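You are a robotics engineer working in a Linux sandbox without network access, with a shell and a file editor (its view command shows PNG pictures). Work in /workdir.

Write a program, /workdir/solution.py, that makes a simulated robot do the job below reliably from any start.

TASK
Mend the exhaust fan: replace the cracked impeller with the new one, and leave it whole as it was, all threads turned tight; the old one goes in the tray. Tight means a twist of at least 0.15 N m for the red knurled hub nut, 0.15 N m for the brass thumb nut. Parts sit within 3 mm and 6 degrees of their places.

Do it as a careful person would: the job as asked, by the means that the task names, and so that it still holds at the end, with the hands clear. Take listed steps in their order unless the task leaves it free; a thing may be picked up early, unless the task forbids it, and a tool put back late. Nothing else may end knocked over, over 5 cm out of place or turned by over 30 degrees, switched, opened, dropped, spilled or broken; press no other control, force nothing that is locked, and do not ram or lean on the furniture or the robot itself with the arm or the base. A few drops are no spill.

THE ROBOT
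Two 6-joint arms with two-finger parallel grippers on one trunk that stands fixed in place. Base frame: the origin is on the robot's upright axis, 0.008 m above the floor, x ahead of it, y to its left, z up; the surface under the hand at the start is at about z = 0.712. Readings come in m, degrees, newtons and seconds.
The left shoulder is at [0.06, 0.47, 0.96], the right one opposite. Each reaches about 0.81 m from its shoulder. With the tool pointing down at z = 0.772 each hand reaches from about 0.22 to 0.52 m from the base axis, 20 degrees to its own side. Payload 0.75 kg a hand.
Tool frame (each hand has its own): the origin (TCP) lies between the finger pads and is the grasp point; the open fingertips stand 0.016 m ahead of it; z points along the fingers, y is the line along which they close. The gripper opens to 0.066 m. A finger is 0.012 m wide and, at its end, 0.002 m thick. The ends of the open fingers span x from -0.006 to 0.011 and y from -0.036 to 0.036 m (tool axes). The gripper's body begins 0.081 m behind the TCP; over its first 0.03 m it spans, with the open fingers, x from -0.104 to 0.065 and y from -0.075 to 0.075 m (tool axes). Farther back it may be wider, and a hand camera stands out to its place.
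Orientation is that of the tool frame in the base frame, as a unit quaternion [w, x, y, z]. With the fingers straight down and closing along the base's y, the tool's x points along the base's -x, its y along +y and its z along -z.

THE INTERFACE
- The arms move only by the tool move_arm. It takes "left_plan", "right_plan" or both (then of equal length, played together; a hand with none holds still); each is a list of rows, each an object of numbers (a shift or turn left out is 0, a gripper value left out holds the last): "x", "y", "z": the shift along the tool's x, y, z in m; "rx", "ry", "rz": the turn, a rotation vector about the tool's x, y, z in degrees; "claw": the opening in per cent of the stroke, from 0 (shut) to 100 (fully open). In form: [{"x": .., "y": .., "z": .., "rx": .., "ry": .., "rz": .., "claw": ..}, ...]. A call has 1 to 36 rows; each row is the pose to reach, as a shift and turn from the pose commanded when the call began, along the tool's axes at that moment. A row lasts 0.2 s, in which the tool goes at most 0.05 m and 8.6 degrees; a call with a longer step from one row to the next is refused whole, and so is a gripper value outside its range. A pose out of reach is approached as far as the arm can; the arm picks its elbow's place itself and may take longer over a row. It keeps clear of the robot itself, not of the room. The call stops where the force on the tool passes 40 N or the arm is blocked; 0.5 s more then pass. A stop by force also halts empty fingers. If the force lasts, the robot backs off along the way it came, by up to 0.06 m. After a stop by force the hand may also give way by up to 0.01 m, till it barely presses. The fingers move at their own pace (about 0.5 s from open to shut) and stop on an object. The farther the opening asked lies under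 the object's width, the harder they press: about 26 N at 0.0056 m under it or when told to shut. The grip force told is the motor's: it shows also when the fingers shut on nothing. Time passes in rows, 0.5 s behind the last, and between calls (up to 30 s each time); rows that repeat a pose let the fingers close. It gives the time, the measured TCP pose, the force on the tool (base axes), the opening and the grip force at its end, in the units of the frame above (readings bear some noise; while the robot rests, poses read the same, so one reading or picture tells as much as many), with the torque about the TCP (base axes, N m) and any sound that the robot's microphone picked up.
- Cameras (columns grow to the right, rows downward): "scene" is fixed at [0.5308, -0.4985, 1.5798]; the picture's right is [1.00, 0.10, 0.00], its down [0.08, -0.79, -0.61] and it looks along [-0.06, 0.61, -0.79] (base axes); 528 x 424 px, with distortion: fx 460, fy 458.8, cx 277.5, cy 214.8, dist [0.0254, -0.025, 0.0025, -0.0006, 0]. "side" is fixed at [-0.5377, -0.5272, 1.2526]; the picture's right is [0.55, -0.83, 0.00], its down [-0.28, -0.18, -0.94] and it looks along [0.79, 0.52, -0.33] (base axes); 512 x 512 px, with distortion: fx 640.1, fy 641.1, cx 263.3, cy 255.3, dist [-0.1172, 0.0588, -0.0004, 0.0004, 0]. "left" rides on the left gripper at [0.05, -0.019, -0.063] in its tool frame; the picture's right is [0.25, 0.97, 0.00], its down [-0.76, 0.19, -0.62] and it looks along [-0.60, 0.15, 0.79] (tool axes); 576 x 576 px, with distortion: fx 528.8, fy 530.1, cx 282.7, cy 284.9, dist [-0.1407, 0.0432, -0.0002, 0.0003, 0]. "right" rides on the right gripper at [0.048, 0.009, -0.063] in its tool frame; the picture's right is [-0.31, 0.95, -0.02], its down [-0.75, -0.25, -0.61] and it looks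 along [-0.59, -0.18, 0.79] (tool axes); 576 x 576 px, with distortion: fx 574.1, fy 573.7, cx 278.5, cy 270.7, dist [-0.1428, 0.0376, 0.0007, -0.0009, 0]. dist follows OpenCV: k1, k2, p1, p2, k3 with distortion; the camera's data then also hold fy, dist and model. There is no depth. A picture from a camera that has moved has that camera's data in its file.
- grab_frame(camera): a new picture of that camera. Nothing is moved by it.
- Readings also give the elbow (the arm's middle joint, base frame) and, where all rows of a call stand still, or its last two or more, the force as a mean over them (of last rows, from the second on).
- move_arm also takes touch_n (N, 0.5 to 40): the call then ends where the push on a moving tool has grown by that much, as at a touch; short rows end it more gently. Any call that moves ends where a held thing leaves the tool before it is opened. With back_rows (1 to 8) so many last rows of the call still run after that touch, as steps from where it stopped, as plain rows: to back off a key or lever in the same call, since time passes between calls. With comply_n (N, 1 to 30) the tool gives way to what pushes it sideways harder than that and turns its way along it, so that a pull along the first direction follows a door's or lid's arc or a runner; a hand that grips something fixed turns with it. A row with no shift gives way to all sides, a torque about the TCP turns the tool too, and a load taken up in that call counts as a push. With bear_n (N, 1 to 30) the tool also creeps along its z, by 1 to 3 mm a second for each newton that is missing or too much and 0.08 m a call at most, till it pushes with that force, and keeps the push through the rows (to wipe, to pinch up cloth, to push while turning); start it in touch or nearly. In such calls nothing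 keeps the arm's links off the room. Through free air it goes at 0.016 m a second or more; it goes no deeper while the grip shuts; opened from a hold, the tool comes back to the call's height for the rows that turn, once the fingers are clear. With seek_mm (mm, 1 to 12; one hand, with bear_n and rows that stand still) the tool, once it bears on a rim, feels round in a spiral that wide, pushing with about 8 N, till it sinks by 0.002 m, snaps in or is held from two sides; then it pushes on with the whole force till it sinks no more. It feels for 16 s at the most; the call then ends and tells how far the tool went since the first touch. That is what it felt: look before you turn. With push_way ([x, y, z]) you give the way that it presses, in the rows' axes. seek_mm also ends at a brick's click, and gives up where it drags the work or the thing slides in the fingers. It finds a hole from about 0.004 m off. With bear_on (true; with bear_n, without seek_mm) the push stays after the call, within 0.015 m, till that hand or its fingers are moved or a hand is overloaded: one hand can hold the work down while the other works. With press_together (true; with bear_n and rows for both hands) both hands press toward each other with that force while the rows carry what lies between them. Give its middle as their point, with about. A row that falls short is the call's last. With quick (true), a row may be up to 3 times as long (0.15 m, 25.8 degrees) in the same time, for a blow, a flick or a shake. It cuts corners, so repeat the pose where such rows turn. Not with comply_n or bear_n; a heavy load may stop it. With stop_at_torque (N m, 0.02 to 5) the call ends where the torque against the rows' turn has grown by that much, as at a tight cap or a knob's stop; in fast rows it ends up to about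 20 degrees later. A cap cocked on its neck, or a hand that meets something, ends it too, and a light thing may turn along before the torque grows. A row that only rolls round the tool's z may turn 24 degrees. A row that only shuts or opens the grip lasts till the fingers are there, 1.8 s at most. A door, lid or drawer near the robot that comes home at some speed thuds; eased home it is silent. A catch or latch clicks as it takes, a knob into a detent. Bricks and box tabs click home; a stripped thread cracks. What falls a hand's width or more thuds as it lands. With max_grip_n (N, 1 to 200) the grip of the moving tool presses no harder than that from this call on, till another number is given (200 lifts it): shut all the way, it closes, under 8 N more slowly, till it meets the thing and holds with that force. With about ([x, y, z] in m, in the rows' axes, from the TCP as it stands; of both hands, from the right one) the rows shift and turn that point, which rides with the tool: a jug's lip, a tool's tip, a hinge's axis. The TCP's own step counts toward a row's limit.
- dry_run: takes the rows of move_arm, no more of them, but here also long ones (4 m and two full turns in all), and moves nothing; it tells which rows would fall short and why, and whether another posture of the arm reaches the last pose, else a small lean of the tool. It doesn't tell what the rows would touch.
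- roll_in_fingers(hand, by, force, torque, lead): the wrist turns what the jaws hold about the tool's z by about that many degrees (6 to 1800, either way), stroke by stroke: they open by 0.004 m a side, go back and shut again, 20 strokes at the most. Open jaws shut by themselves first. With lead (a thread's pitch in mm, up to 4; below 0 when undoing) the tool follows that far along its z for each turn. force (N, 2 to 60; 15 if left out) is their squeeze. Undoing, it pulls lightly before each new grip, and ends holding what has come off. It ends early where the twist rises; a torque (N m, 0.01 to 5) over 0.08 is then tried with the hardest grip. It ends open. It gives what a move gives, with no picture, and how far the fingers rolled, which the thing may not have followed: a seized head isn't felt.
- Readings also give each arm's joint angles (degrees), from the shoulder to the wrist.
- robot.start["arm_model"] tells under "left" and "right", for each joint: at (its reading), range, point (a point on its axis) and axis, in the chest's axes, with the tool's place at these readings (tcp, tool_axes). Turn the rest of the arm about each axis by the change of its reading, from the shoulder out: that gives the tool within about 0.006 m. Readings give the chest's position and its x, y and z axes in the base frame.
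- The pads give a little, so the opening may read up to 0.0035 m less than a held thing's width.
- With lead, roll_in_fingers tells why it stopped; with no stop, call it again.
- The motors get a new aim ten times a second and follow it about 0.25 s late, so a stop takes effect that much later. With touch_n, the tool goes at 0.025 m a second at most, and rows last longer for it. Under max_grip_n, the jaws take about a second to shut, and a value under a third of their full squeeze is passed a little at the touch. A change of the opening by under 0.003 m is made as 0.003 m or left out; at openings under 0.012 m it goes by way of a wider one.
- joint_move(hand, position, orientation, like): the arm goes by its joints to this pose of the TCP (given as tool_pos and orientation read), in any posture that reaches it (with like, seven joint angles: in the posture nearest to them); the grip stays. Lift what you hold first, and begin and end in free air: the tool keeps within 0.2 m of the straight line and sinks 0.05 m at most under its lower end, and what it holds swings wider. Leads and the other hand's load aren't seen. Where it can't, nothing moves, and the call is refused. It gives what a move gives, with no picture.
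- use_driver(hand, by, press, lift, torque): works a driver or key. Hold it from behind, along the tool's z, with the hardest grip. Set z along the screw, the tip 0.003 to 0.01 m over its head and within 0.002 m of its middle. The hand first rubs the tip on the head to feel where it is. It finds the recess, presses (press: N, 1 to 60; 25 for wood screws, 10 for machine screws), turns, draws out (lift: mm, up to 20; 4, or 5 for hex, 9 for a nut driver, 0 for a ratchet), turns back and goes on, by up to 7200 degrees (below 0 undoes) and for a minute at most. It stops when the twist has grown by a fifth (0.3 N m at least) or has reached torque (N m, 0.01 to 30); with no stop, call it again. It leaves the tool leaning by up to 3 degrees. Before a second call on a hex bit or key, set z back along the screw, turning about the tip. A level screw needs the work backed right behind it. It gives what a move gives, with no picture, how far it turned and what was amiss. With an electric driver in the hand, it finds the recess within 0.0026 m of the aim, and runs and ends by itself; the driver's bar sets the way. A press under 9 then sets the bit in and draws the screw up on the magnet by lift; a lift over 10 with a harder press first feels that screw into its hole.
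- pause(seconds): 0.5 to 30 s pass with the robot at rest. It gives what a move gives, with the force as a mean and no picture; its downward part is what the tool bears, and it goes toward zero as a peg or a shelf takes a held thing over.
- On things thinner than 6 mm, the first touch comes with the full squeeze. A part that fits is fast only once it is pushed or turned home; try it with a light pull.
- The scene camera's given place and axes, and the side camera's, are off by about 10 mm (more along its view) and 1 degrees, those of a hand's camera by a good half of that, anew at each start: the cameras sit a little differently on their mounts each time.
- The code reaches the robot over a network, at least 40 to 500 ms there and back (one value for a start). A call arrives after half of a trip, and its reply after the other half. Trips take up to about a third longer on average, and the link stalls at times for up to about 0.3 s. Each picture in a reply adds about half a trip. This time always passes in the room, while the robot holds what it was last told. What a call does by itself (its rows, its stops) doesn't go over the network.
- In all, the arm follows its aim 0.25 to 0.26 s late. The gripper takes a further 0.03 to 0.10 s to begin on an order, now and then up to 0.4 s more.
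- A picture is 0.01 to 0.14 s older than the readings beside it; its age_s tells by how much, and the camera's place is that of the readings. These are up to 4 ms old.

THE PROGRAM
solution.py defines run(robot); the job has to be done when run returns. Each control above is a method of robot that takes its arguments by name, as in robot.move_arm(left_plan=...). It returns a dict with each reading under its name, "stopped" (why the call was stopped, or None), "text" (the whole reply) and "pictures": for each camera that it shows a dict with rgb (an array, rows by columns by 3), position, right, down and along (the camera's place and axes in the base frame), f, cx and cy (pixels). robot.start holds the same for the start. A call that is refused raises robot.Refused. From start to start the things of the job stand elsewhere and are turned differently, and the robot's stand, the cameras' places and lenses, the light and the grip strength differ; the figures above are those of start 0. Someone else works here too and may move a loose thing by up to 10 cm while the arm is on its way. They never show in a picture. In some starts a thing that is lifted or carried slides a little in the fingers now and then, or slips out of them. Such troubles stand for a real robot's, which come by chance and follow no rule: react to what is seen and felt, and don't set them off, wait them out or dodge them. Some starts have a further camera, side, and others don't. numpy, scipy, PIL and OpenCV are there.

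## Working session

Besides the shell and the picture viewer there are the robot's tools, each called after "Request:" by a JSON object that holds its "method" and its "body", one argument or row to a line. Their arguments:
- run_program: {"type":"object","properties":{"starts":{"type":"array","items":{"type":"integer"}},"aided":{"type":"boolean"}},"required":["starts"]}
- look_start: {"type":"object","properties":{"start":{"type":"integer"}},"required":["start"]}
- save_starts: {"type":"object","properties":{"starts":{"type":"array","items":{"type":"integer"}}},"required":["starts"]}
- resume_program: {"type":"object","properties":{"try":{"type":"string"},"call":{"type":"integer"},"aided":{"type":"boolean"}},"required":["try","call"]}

Start 0 reads:
clock: 0.0
left_tool_pos: [0.4328, 0.3125, 1.0052]
left_orientation: [-0.005, 0.001, 1.0, 0.004]
left_force: [-1.1, -0.3, -0.8]
left_wrist_torque: [-0.04, 0.01, -0.01]
left_gripper_width: 0.0661
left_grasp_force: 0.1
left_joint angles: [23.0, 9.9, 0.0, 87.9, -0.1, 83.1, 22.9]
left_elbow: [0.1612, 0.427, 1.245]
right_tool_pos: [0.2889, -0.0289, 1.0389]
right_orientation: [-0.003, -0.001, 1.0, -0.006]
right_force: [0.0, -0.9, 0.2]
right_wrist_torque: [0.01, -0.03, 0.01]
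right_gripper_width: 0.0661
right_grasp_force: 0.1
right_joint angles: [62.6, 30.6, 0.0, 49.6, 0.0, 100.6, 62.5]
right_elbow: [0.154, -0.2894, 1.188]
chest position: [-0.0001, -0.0, 0.9601]
chest axes: [[1.0, -0.0003, 0.0], [0.0003, 1.0, 0.0], [0.0, 0.0, 1.0]]
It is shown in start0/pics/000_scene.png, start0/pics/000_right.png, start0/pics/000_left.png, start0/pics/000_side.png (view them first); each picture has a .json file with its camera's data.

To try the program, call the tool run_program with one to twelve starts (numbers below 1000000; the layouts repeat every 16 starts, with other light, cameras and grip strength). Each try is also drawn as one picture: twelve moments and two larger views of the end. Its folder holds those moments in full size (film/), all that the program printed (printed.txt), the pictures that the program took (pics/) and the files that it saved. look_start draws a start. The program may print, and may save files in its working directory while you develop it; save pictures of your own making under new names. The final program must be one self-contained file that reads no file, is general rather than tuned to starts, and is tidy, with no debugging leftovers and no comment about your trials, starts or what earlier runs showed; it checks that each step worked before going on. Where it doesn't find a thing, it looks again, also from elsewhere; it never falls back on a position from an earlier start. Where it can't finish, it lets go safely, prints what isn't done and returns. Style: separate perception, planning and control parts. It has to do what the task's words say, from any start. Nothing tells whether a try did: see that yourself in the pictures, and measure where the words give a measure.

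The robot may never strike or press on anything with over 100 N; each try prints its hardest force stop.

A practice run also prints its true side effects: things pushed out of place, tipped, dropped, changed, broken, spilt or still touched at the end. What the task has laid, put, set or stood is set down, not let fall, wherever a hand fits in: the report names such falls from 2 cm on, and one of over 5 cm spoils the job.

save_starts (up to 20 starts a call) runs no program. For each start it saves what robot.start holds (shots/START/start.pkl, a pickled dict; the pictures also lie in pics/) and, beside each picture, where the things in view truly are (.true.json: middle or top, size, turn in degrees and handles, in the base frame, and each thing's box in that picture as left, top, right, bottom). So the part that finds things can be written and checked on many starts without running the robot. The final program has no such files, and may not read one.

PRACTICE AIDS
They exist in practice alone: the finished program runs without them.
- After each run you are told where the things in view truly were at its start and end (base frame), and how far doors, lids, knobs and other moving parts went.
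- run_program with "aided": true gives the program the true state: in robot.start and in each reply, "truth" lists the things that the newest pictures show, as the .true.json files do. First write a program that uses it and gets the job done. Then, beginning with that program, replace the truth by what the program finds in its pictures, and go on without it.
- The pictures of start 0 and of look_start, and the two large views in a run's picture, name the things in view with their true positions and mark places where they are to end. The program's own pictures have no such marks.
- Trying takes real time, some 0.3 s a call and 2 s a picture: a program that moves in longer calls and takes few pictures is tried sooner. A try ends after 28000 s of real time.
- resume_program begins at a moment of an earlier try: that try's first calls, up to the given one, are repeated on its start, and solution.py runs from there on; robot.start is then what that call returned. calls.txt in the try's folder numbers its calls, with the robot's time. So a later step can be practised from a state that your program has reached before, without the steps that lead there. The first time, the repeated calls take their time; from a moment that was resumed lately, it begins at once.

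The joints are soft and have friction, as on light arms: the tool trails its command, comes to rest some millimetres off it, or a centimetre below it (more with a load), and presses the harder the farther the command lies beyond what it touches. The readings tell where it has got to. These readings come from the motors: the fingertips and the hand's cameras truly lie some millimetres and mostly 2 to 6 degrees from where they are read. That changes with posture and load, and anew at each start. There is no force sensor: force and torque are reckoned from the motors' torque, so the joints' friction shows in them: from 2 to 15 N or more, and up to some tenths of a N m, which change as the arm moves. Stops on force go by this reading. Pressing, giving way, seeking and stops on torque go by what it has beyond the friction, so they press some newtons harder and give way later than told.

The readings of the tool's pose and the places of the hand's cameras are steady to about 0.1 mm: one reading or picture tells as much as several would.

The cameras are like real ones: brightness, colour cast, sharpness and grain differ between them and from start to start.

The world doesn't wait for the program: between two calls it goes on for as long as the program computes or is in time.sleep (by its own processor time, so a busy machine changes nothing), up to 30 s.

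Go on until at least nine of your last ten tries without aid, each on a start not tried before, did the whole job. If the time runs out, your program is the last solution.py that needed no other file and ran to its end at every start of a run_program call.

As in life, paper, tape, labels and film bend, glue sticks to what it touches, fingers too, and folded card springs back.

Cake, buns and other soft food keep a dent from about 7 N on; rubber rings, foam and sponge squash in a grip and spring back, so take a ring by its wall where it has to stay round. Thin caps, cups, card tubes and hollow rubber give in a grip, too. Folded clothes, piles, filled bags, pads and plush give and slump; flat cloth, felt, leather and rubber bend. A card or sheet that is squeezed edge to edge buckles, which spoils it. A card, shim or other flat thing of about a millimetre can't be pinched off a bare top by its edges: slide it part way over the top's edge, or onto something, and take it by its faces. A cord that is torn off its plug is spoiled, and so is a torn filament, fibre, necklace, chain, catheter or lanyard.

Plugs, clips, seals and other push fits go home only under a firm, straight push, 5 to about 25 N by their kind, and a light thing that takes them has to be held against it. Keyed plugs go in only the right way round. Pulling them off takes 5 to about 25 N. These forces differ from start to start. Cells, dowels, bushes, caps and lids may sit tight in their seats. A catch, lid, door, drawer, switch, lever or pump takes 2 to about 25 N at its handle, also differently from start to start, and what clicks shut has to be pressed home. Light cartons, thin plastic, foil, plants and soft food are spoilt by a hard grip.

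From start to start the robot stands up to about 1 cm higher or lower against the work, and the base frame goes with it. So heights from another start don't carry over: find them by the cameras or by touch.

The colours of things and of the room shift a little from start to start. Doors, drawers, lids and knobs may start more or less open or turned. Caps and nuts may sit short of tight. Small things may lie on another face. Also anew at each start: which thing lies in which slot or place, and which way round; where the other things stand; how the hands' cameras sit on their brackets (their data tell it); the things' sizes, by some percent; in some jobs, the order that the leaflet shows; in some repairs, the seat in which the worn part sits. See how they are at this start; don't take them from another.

```bash
cd /workdir; ls -laR . | head -60; nproc; free -g; python3 -c "import cv2, scipy, numpy; print(cv2.__version__, scipy.__version__, numpy.__version__)"; pip list 2>/dev/null
```

```text
.:
total 16
drwxr-xr-x  4 agent agent 4096 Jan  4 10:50 .
drwxr-xr-x 22 root  root  4096 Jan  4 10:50 ..
drwxr-xr-x  2 agent agent 4096 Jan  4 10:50 pics
drwxr-xr-x  3 agent agent 4096 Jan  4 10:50 start0

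./pics:
total 8
drwxr-xr-x 2 agent agent 4096 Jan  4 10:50 .
drwxr-xr-x 4 agent agent 4096 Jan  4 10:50 ..

./start0:
total 12
drwxr-xr-x 3 agent agent 4096 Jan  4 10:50 .
drwxr-xr-x 4 agent agent 4096 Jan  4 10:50 ..
drwxr-xr-x 2 agent agent 4096 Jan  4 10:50 pics

./start0/pics:
total 1528
drwxr-xr-x 2 agent agent   4096 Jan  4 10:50 .
drwxr-xr-x 3 agent agent   4096 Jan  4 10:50 ..
-rw-r--r-- 1 agent agent    276 Jan  1  1970 000_left.json
-rw-r--r-- 1 agent agent 406643 Jan  1  1970 000_left.png
-rw-r--r-- 1 agent agent    279 Jan  1  1970 000_right.json
-rw-r--r-- 1 agent agent 460236 Jan  1  1970 000_right.png
-rw-r--r-- 1 agent agent    276 Jan  1  1970 000_scene.json
-rw-r--r-- 1 agent agent 318930 Jan  1  1970 000_scene.png
-rw-r--r-- 1 agent agent    279 Jan  1  1970 000_side.json
-rw-r--r-- 1 agent agent 344165 Jan  1  1970 000_side.png
2
               total        used        free      shared  buff/cache   available
Mem:               3           0           3           0           0           3
Swap:              0           0           0
4.12.0 1.16.1 2.3.5
```

View /workdir/start0/pics/000_scene.png

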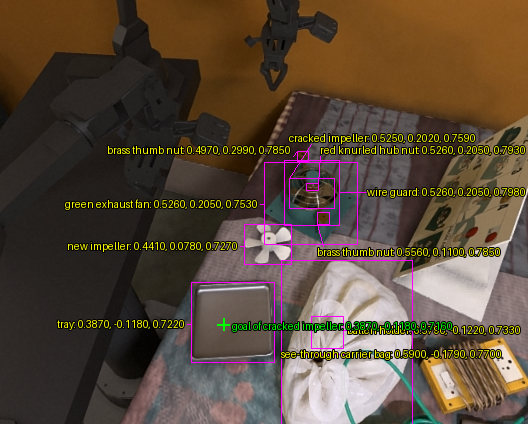

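View /workdir/start0/pics/000_right.png

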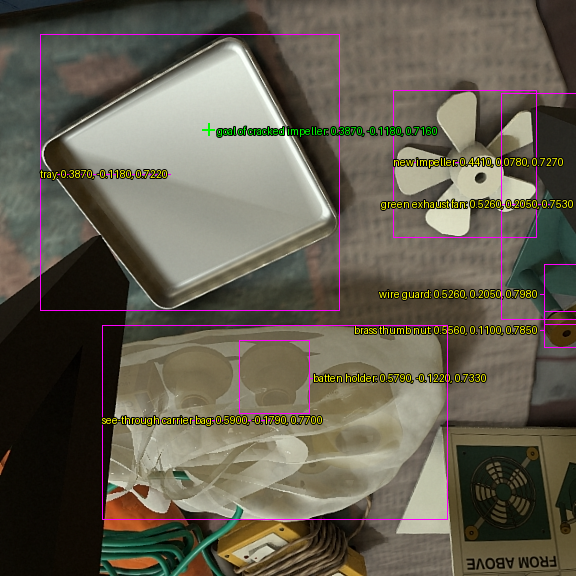

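View /workdir/start0/pics/000_left.png

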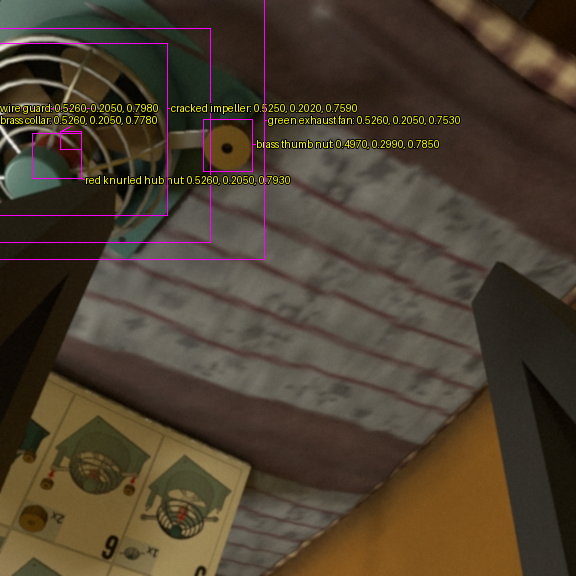

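View /workdir/start0/pics/000_side.png

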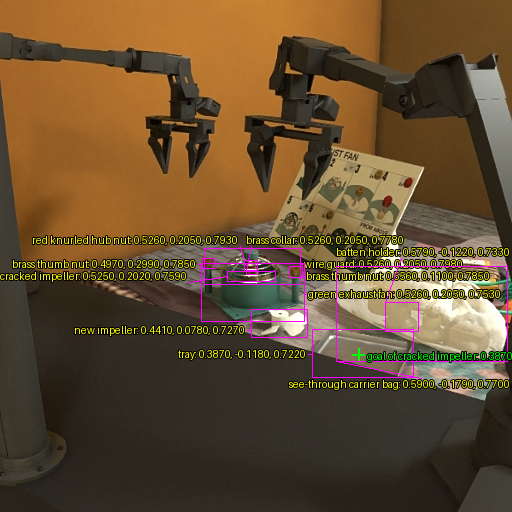

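Request:
{"method": "save_starts", "body": {
  "starts": [0,1,2,3,4,5,6,7,8,9,10,11,12,13,14,15,16,17,18,19]
}}

```text
shots/0: start.pkl, pics/000_scene.true.json, pics/000_right.true.json, pics/000_left.true.json, pics/000_side.true.json
shots/1: start.pkl, pics/000_scene.true.json, pics/000_right.true.json, pics/000_left.true.json, pics/000_side.true.json
shots/2: start.pkl, pics/000_scene.true.json, pics/000_right.true.json, pics/000_left.true.json, pics/000_side.true.json
shots/3: start.pkl, pics/000_scene.true.json, pics/000_right.true.json, pics/000_left.true.json, pics/000_side.true.json
shots/4: start.pkl, pics/000_scene.true.json, pics/000_right.true.json, pics/000_left.true.json, pics/000_side.true.json
shots/5: start.pkl, pics/000_scene.true.json, pics/000_right.true.json, pics/000_left.true.json, pics/000_side.true.json
shots/6: start.pkl, pics/000_scene.true.json, pics/000_right.true.json, pics/000_left.true.json, pics/000_side.true.json
shots/7: start.pkl, pics/000_scene.true.json, pics/000_right.true.json, pics/000_left.true.json, pics/000_side.true.json
shots/8: start.pkl, pics/000_scene.true.json, pics/000_right.true.json, pics/000_left.true.json, pics/000_side.true.json
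shots/9: start.pkl, pics/000_scene.true.json, pics/000_right.true.json, pics/000_left.true.json, pics/000_side.true.json
shots/10: start.pkl, pics/000_scene.true.json, pics/000_right.true.json, pics/000_left.true.json, pics/000_side.true.json
shots/11: start.pkl, pics/000_scene.true.json, pics/000_right.true.json, pics/000_left.true.json, pics/000_side.true.json
shots/12: start.pkl, pics/000_scene.true.json, pics/000_right.true.json, pics/000_left.true.json, pics/000_side.true.json
shots/13: start.pkl, pics/000_scene.true.json, pics/000_right.true.json, pics/000_left.true.json, pics/000_side.true.json
shots/14: start.pkl, pics/000_scene.true.json, pics/000_right.true.json, pics/000_left.true.json, pics/000_side.true.json
shots/15: start.pkl, pics/000_scene.true.json, pics/000_right.true.json, pics/000_left.true.json, pics/000_side.true.json
shots/16: start.pkl, pics/000_scene.true.json, pics/000_right.true.json, pics/000_left.true.json, pics/000_side.true.json
shots/17: start.pkl, pics/000_scene.true.json, pics/000_right.true.json, pics/000_left.true.json, pics/000_side.true.json
shots/18: start.pkl, pics/000_scene.true.json, pics/000_right.true.json, pics/000_left.true.json, pics/000_side.true.json
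shots/19: start.pkl, pics/000_scene.true.json, pics/000_right.true.json, pics/000_left.true.json, pics/000_side.true.json
```

```bash
cd /workdir; cat start0/pics/*.json; ls -R shots/0; for f in shots/0/pics/*.true.json; do echo $f; cat $f; done
```

```text
{"position": [0.3845, 0.2941, 1.0672], "right": [-0.2426, 0.9701, 0.0137], "down": [0.7705, 0.1841, 0.6103], "along": [0.5894, 0.1586, -0.7921], "f": 528.8, "cx": 282.7, "cy": 284.9, "fy": 530.1, "dist": [-0.1407, 0.0432, -0.0002, 0.0003, 0], "model": "radial", "age_s": 0.03}{"position": [0.2395, -0.0196, 1.1011], "right": [0.3075, 0.9515, 0.0031], "down": [0.7525, -0.2451, 0.6112], "along": [0.5824, -0.1856, -0.7915], "f": 574.1, "cx": 278.5, "cy": 270.7, "fy": 573.7, "dist": [-0.1428, 0.0376, 0.0007, -0.0009, 0], "model": "radial", "age_s": 0.028}{"position": [0.5308, -0.4985, 1.5798], "right": [0.9952, 0.0979, 0.0], "down": [0.0773, -0.7858, -0.6137], "along": [-0.0601, 0.6107, -0.7896], "f": 460.0, "cx": 277.5, "cy": 214.8, "fy": 458.8, "dist": [0.0254, -0.025, 0.0025, -0.0006, 0], "model": "radial", "age_s": 0.052}{"position": [-0.5377, -0.5272, 1.2526], "right": [0.5507, -0.8347, 0.0], "down": [-0.2777, -0.1832, -0.9431], "along": [0.7871, 0.5194, -0.3326], "f": 640.1, "cx": 263.3, "cy": 255.3, "fy": 641.1, "dist": [-0.1172, 0.0588, -0.0004, 0.0004, 0], "model": "radial", "age_s": 0.035}shots/0:
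pics
start.pkl

shots/0/pics:
000_left.json
000_left.png
000_left.true.json
000_right.json
000_right.png
000_right.true.json
000_scene.json
000_scene.png
000_scene.true.json
000_side.json
000_side.png
000_side.true.json
shots/0/pics/000_left.true.json
{"time_s": 0.0, "things": [{"name": "new impeller", "centre": [0.441, 0.078, 0.727], "size": [0.108, 0.11, 0.03], "yaw": 40.0, "tilt": 0, "foot_top_z": [0.712, 0.742]}, {"name": "brass collar", "centre": [0.526, 0.205, 0.778], "size": [0.021, 0.021, 0.01], "yaw": -118.0, "tilt": 0, "foot_top_z": [0.773, 0.783], "box": [60, 131, 81, 149]}, {"name": "wire guard", "centre": [0.526, 0.205, 0.798], "size": [0.215, 0.131, 0.05], "yaw": -73.0, "tilt": 0, "foot_top_z": [0.773, 0.823], "box": [-21, 28, 210, 242]}, {"name": "red knurled hub nut", "centre": [0.526, 0.205, 0.793], "size": [0.026, 0.026, 0.02], "yaw": -118.0, "tilt": 0, "foot_top_z": [0.783, 0.803], "box": [32, 133, 81, 178]}, {"name": "brass thumb nut", "centre": [0.497, 0.299, 0.785], "size": [0.026, 0.026, 0.017], "yaw": -118.0, "tilt": 0, "foot_top_z": [0.776, 0.793], "box": [203, 119, 252, 171]}, {"name": "brass thumb nut", "centre": [0.556, 0.11, 0.785], "size": [0.026, 0.026, 0.017], "yaw": -118.0, "tilt": 0, "foot_top_z": [0.776, 0.793]}, {"name": "cracked impeller", "centre": [0.525, 0.202, 0.759], "size": [0.108, 0.11, 0.03], "yaw": -118.0, "tilt": 0, "foot_top_z": [0.744, 0.773], "box": [-18, 43, 167, 215]}, {"name": "fan scrap", "top": [0.387, -0.118, 0.716], "size": [0.154, 0.154], "yaw": -81.0}, {"name": "green exhaust fan", "centre": [0.526, 0.205, 0.753], "size": [0.167, 0.167, 0.081], "yaw": -118.0, "tilt": 0, "foot_top_z": [0.712, 0.793], "box": [-21, -20, 264, 259]}, {"name": "tray", "centre": [0.387, -0.118, 0.722], "size": [0.16, 0.16, 0.019], "yaw":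 -81.0, "tilt": 0, "foot_top_z": [0.712, 0.731]}, {"name": "batten holder", "centre": [0.579, -0.122, 0.733], "size": [0.064, 0.064, 0.041], "yaw": -103.0, "tilt": 0, "foot_top_z": [0.713, 0.754]}, {"name": "see-through carrier bag", "centre": [0.59, -0.179, 0.77], "corners": [[0.724, -0.082, 0.73], [0.575, 0.02, 0.732], [0.518, -0.311, 0.746], [0.582, -0.324, 0.743]], "top_z": 0.851}]}shots/0/pics/000_right.true.json
{"time_s": 0.0, "things": [{"name": "new impeller", "centre": [0.441, 0.078, 0.727], "size": [0.108, 0.11, 0.03], "yaw": 40.0, "tilt": 0, "foot_top_z": [0.712, 0.742], "box": [393, 90, 536, 237]}, {"name": "brass collar", "centre": [0.526, 0.205, 0.778], "size": [0.021, 0.021, 0.01], "yaw": -118.0, "tilt": 0, "foot_top_z": [0.773, 0.783]}, {"name": "wire guard", "centre": [0.526, 0.205, 0.798], "size": [0.215, 0.131, 0.05], "yaw": -73.0, "tilt": 0, "foot_top_z": [0.773, 0.823], "box": [544, 264, 598, 324]}, {"name": "red knurled hub nut", "centre": [0.526, 0.205, 0.793], "size": [0.026, 0.026, 0.02], "yaw": -118.0, "tilt": 0, "foot_top_z": [0.783, 0.803]}, {"name": "brass thumb nut", "centre": [0.497, 0.299, 0.785], "size": [0.026, 0.026, 0.017], "yaw": -118.0, "tilt": 0, "foot_top_z": [0.776, 0.793]}, {"name": "brass thumb nut", "centre": [0.556, 0.11, 0.785], "size": [0.026, 0.026, 0.017], "yaw": -118.0, "tilt": 0, "foot_top_z": [0.776, 0.793], "box": [544, 311, 583, 347]}, {"name": "cracked impeller", "centre": [0.525, 0.202, 0.759], "size": [0.108, 0.11, 0.03], "yaw": -118.0, "tilt": 0, "foot_top_z": [0.744, 0.773]}, {"name": "fan scrap", "top": [0.387, -0.118, 0.716], "size": [0.154, 0.154], "yaw": -81.0}, {"name": "green exhaust fan", "centre": [0.526, 0.205, 0.753], "size": [0.167, 0.167, 0.081], "yaw": -118.0, "tilt": 0, "foot_top_z": [0.712, 0.793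], "box": [501, 93, 598, 319]}, {"name": "tray", "centre": [0.387, -0.118, 0.722], "size": [0.16, 0.16, 0.019], "yaw": -81.0, "tilt": 0, "foot_top_z": [0.712, 0.731], "box": [40, 34, 339, 310]}, {"name": "batten holder", "centre": [0.579, -0.122, 0.733], "size": [0.064, 0.064, 0.041], "yaw": -103.0, "tilt": 0, "foot_top_z": [0.713, 0.754], "box": [239, 340, 309, 413]}, {"name": "see-through carrier bag", "centre": [0.59, -0.179, 0.77], "corners": [[0.724, -0.082, 0.73], [0.575, 0.02, 0.732], [0.518, -0.311, 0.746], [0.582, -0.324, 0.743]], "top_z": 0.851, "box": [102, 325, 447, 519]}]}shots/0/pics/000_scene.true.json
{"time_s": 0.0, "things": [{"name": "new impeller", "centre": [0.441, 0.078, 0.727], "size": [0.108, 0.11, 0.03], "yaw": 40.0, "tilt": 0, "foot_top_z": [0.712, 0.742], "box": [244, 224, 291, 264]}, {"name": "brass collar", "centre": [0.526, 0.205, 0.778], "size": [0.021, 0.021, 0.01], "yaw": -118.0, "tilt": 0, "foot_top_z": [0.773, 0.783]}, {"name": "wire guard", "centre": [0.526, 0.205, 0.798], "size": [0.215, 0.131, 0.05], "yaw": -73.0, "tilt": 0, "foot_top_z": [0.773, 0.823], "box": [284, 160, 339, 225]}, {"name": "red knurled hub nut", "centre": [0.526, 0.205, 0.793], "size": [0.026, 0.026, 0.02], "yaw": -118.0, "tilt": 0, "foot_top_z": [0.783, 0.803], "box": [306, 183, 318, 190]}, {"name": "brass thumb nut", "centre": [0.497, 0.299, 0.785], "size": [0.026, 0.026, 0.017], "yaw": -118.0, "tilt": 0, "foot_top_z": [0.776, 0.793], "box": [297, 151, 308, 161]}, {"name": "brass thumb nut", "centre": [0.556, 0.11, 0.785], "size": [0.026, 0.026, 0.017], "yaw": -118.0, "tilt": 0, "foot_top_z": [0.776, 0.793], "box": [317, 212, 329, 224]}, {"name": "cracked impeller", "centre": [0.525, 0.202, 0.759], "size": [0.108, 0.11, 0.03], "yaw": -118.0, "tilt": 0, "foot_top_z":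 [0.744, 0.773], "box": [289, 178, 334, 208]}, {"name": "fan scrap", "top": [0.387, -0.118, 0.716], "size": [0.154, 0.154], "yaw": -81.0}, {"name": "green exhaust fan", "centre": [0.526, 0.205, 0.753], "size": [0.167, 0.167, 0.081], "yaw": -118.0, "tilt": 0, "foot_top_z": [0.712, 0.793], "box": [264, 162, 357, 244]}, {"name": "tray", "centre": [0.387, -0.118, 0.722], "size": [0.16, 0.16, 0.019], "yaw": -81.0, "tilt": 0, "foot_top_z": [0.712, 0.731], "box": [191, 282, 274, 362]}, {"name": "batten holder", "centre": [0.579, -0.122, 0.733], "size": [0.064, 0.064, 0.041], "yaw": -103.0, "tilt": 0, "foot_top_z": [0.713, 0.754], "box": [311, 316, 343, 348]}, {"name": "see-through carrier bag", "centre": [0.59, -0.179, 0.77], "corners": [[0.724, -0.082, 0.73], [0.575, 0.02, 0.732], [0.518, -0.311, 0.746], [0.582, -0.324, 0.743]], "top_z": 0.851, "box": [281, 260, 412, 440]}]}shots/0/pics/000_side.true.json
{"time_s": 0.0, "things": [{"name": "new impeller", "centre": [0.441, 0.078, 0.727], "size": [0.108, 0.11, 0.03], "yaw": 40.0, "tilt": 0, "foot_top_z": [0.712, 0.742], "box": [251, 309, 307, 337]}, {"name": "brass collar", "centre": [0.526, 0.205, 0.778], "size": [0.021, 0.021, 0.01], "yaw": -118.0, "tilt": 0, "foot_top_z": [0.773, 0.783], "box": [246, 270, 256, 274]}, {"name": "wire guard", "centre": [0.526, 0.205, 0.798], "size": [0.215, 0.131, 0.05], "yaw": -73.0, "tilt": 0, "foot_top_z": [0.773, 0.823], "box": [204, 248, 300, 284]}, {"name": "red knurled hub nut", "centre": [0.526, 0.205, 0.793], "size": [0.026, 0.026, 0.02], "yaw": -118.0, "tilt": 0, "foot_top_z": [0.783, 0.803], "box": [244, 260, 257, 271]}, {"name": "brass thumb nut", "centre": [0.497, 0.299, 0.785], "size": [0.026, 0.026, 0.017], "yaw": -118.0, "tilt": 0, "foot_top_z": [0.776, 0.793], "box": [202, 258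, 214, 268]}, {"name": "brass thumb nut", "centre": [0.556, 0.11, 0.785], "size": [0.026, 0.026, 0.017], "yaw": -118.0, "tilt": 0, "foot_top_z": [0.776, 0.793], "box": [289, 266, 302, 277]}, {"name": "cracked impeller", "centre": [0.525, 0.202, 0.759], "size": [0.108, 0.11, 0.03], "yaw": -118.0, "tilt": 0, "foot_top_z": [0.744, 0.773], "box": [227, 271, 275, 281]}, {"name": "fan scrap", "top": [0.387, -0.118, 0.716], "size": [0.154, 0.154], "yaw": -81.0}, {"name": "green exhaust fan", "centre": [0.526, 0.205, 0.753], "size": [0.167, 0.167, 0.081], "yaw": -118.0, "tilt": 0, "foot_top_z": [0.712, 0.793], "box": [201, 263, 304, 321]}, {"name": "tray", "centre": [0.387, -0.118, 0.722], "size": [0.16, 0.16, 0.019], "yaw": -81.0, "tilt": 0, "foot_top_z": [0.712, 0.731], "box": [312, 329, 413, 377]}, {"name": "batten holder", "centre": [0.579, -0.122, 0.733], "size": [0.064, 0.064, 0.041], "yaw": -103.0, "tilt": 0, "foot_top_z": [0.713, 0.754], "box": [385, 302, 418, 331]}, {"name": "see-through carrier bag", "centre": [0.59, -0.179, 0.77], "corners": [[0.724, -0.082, 0.73], [0.575, 0.02, 0.732], [0.518, -0.311, 0.746], [0.582, -0.324, 0.743]], "top_z": 0.851, "box": [336, 266, 507, 361]}]}
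```

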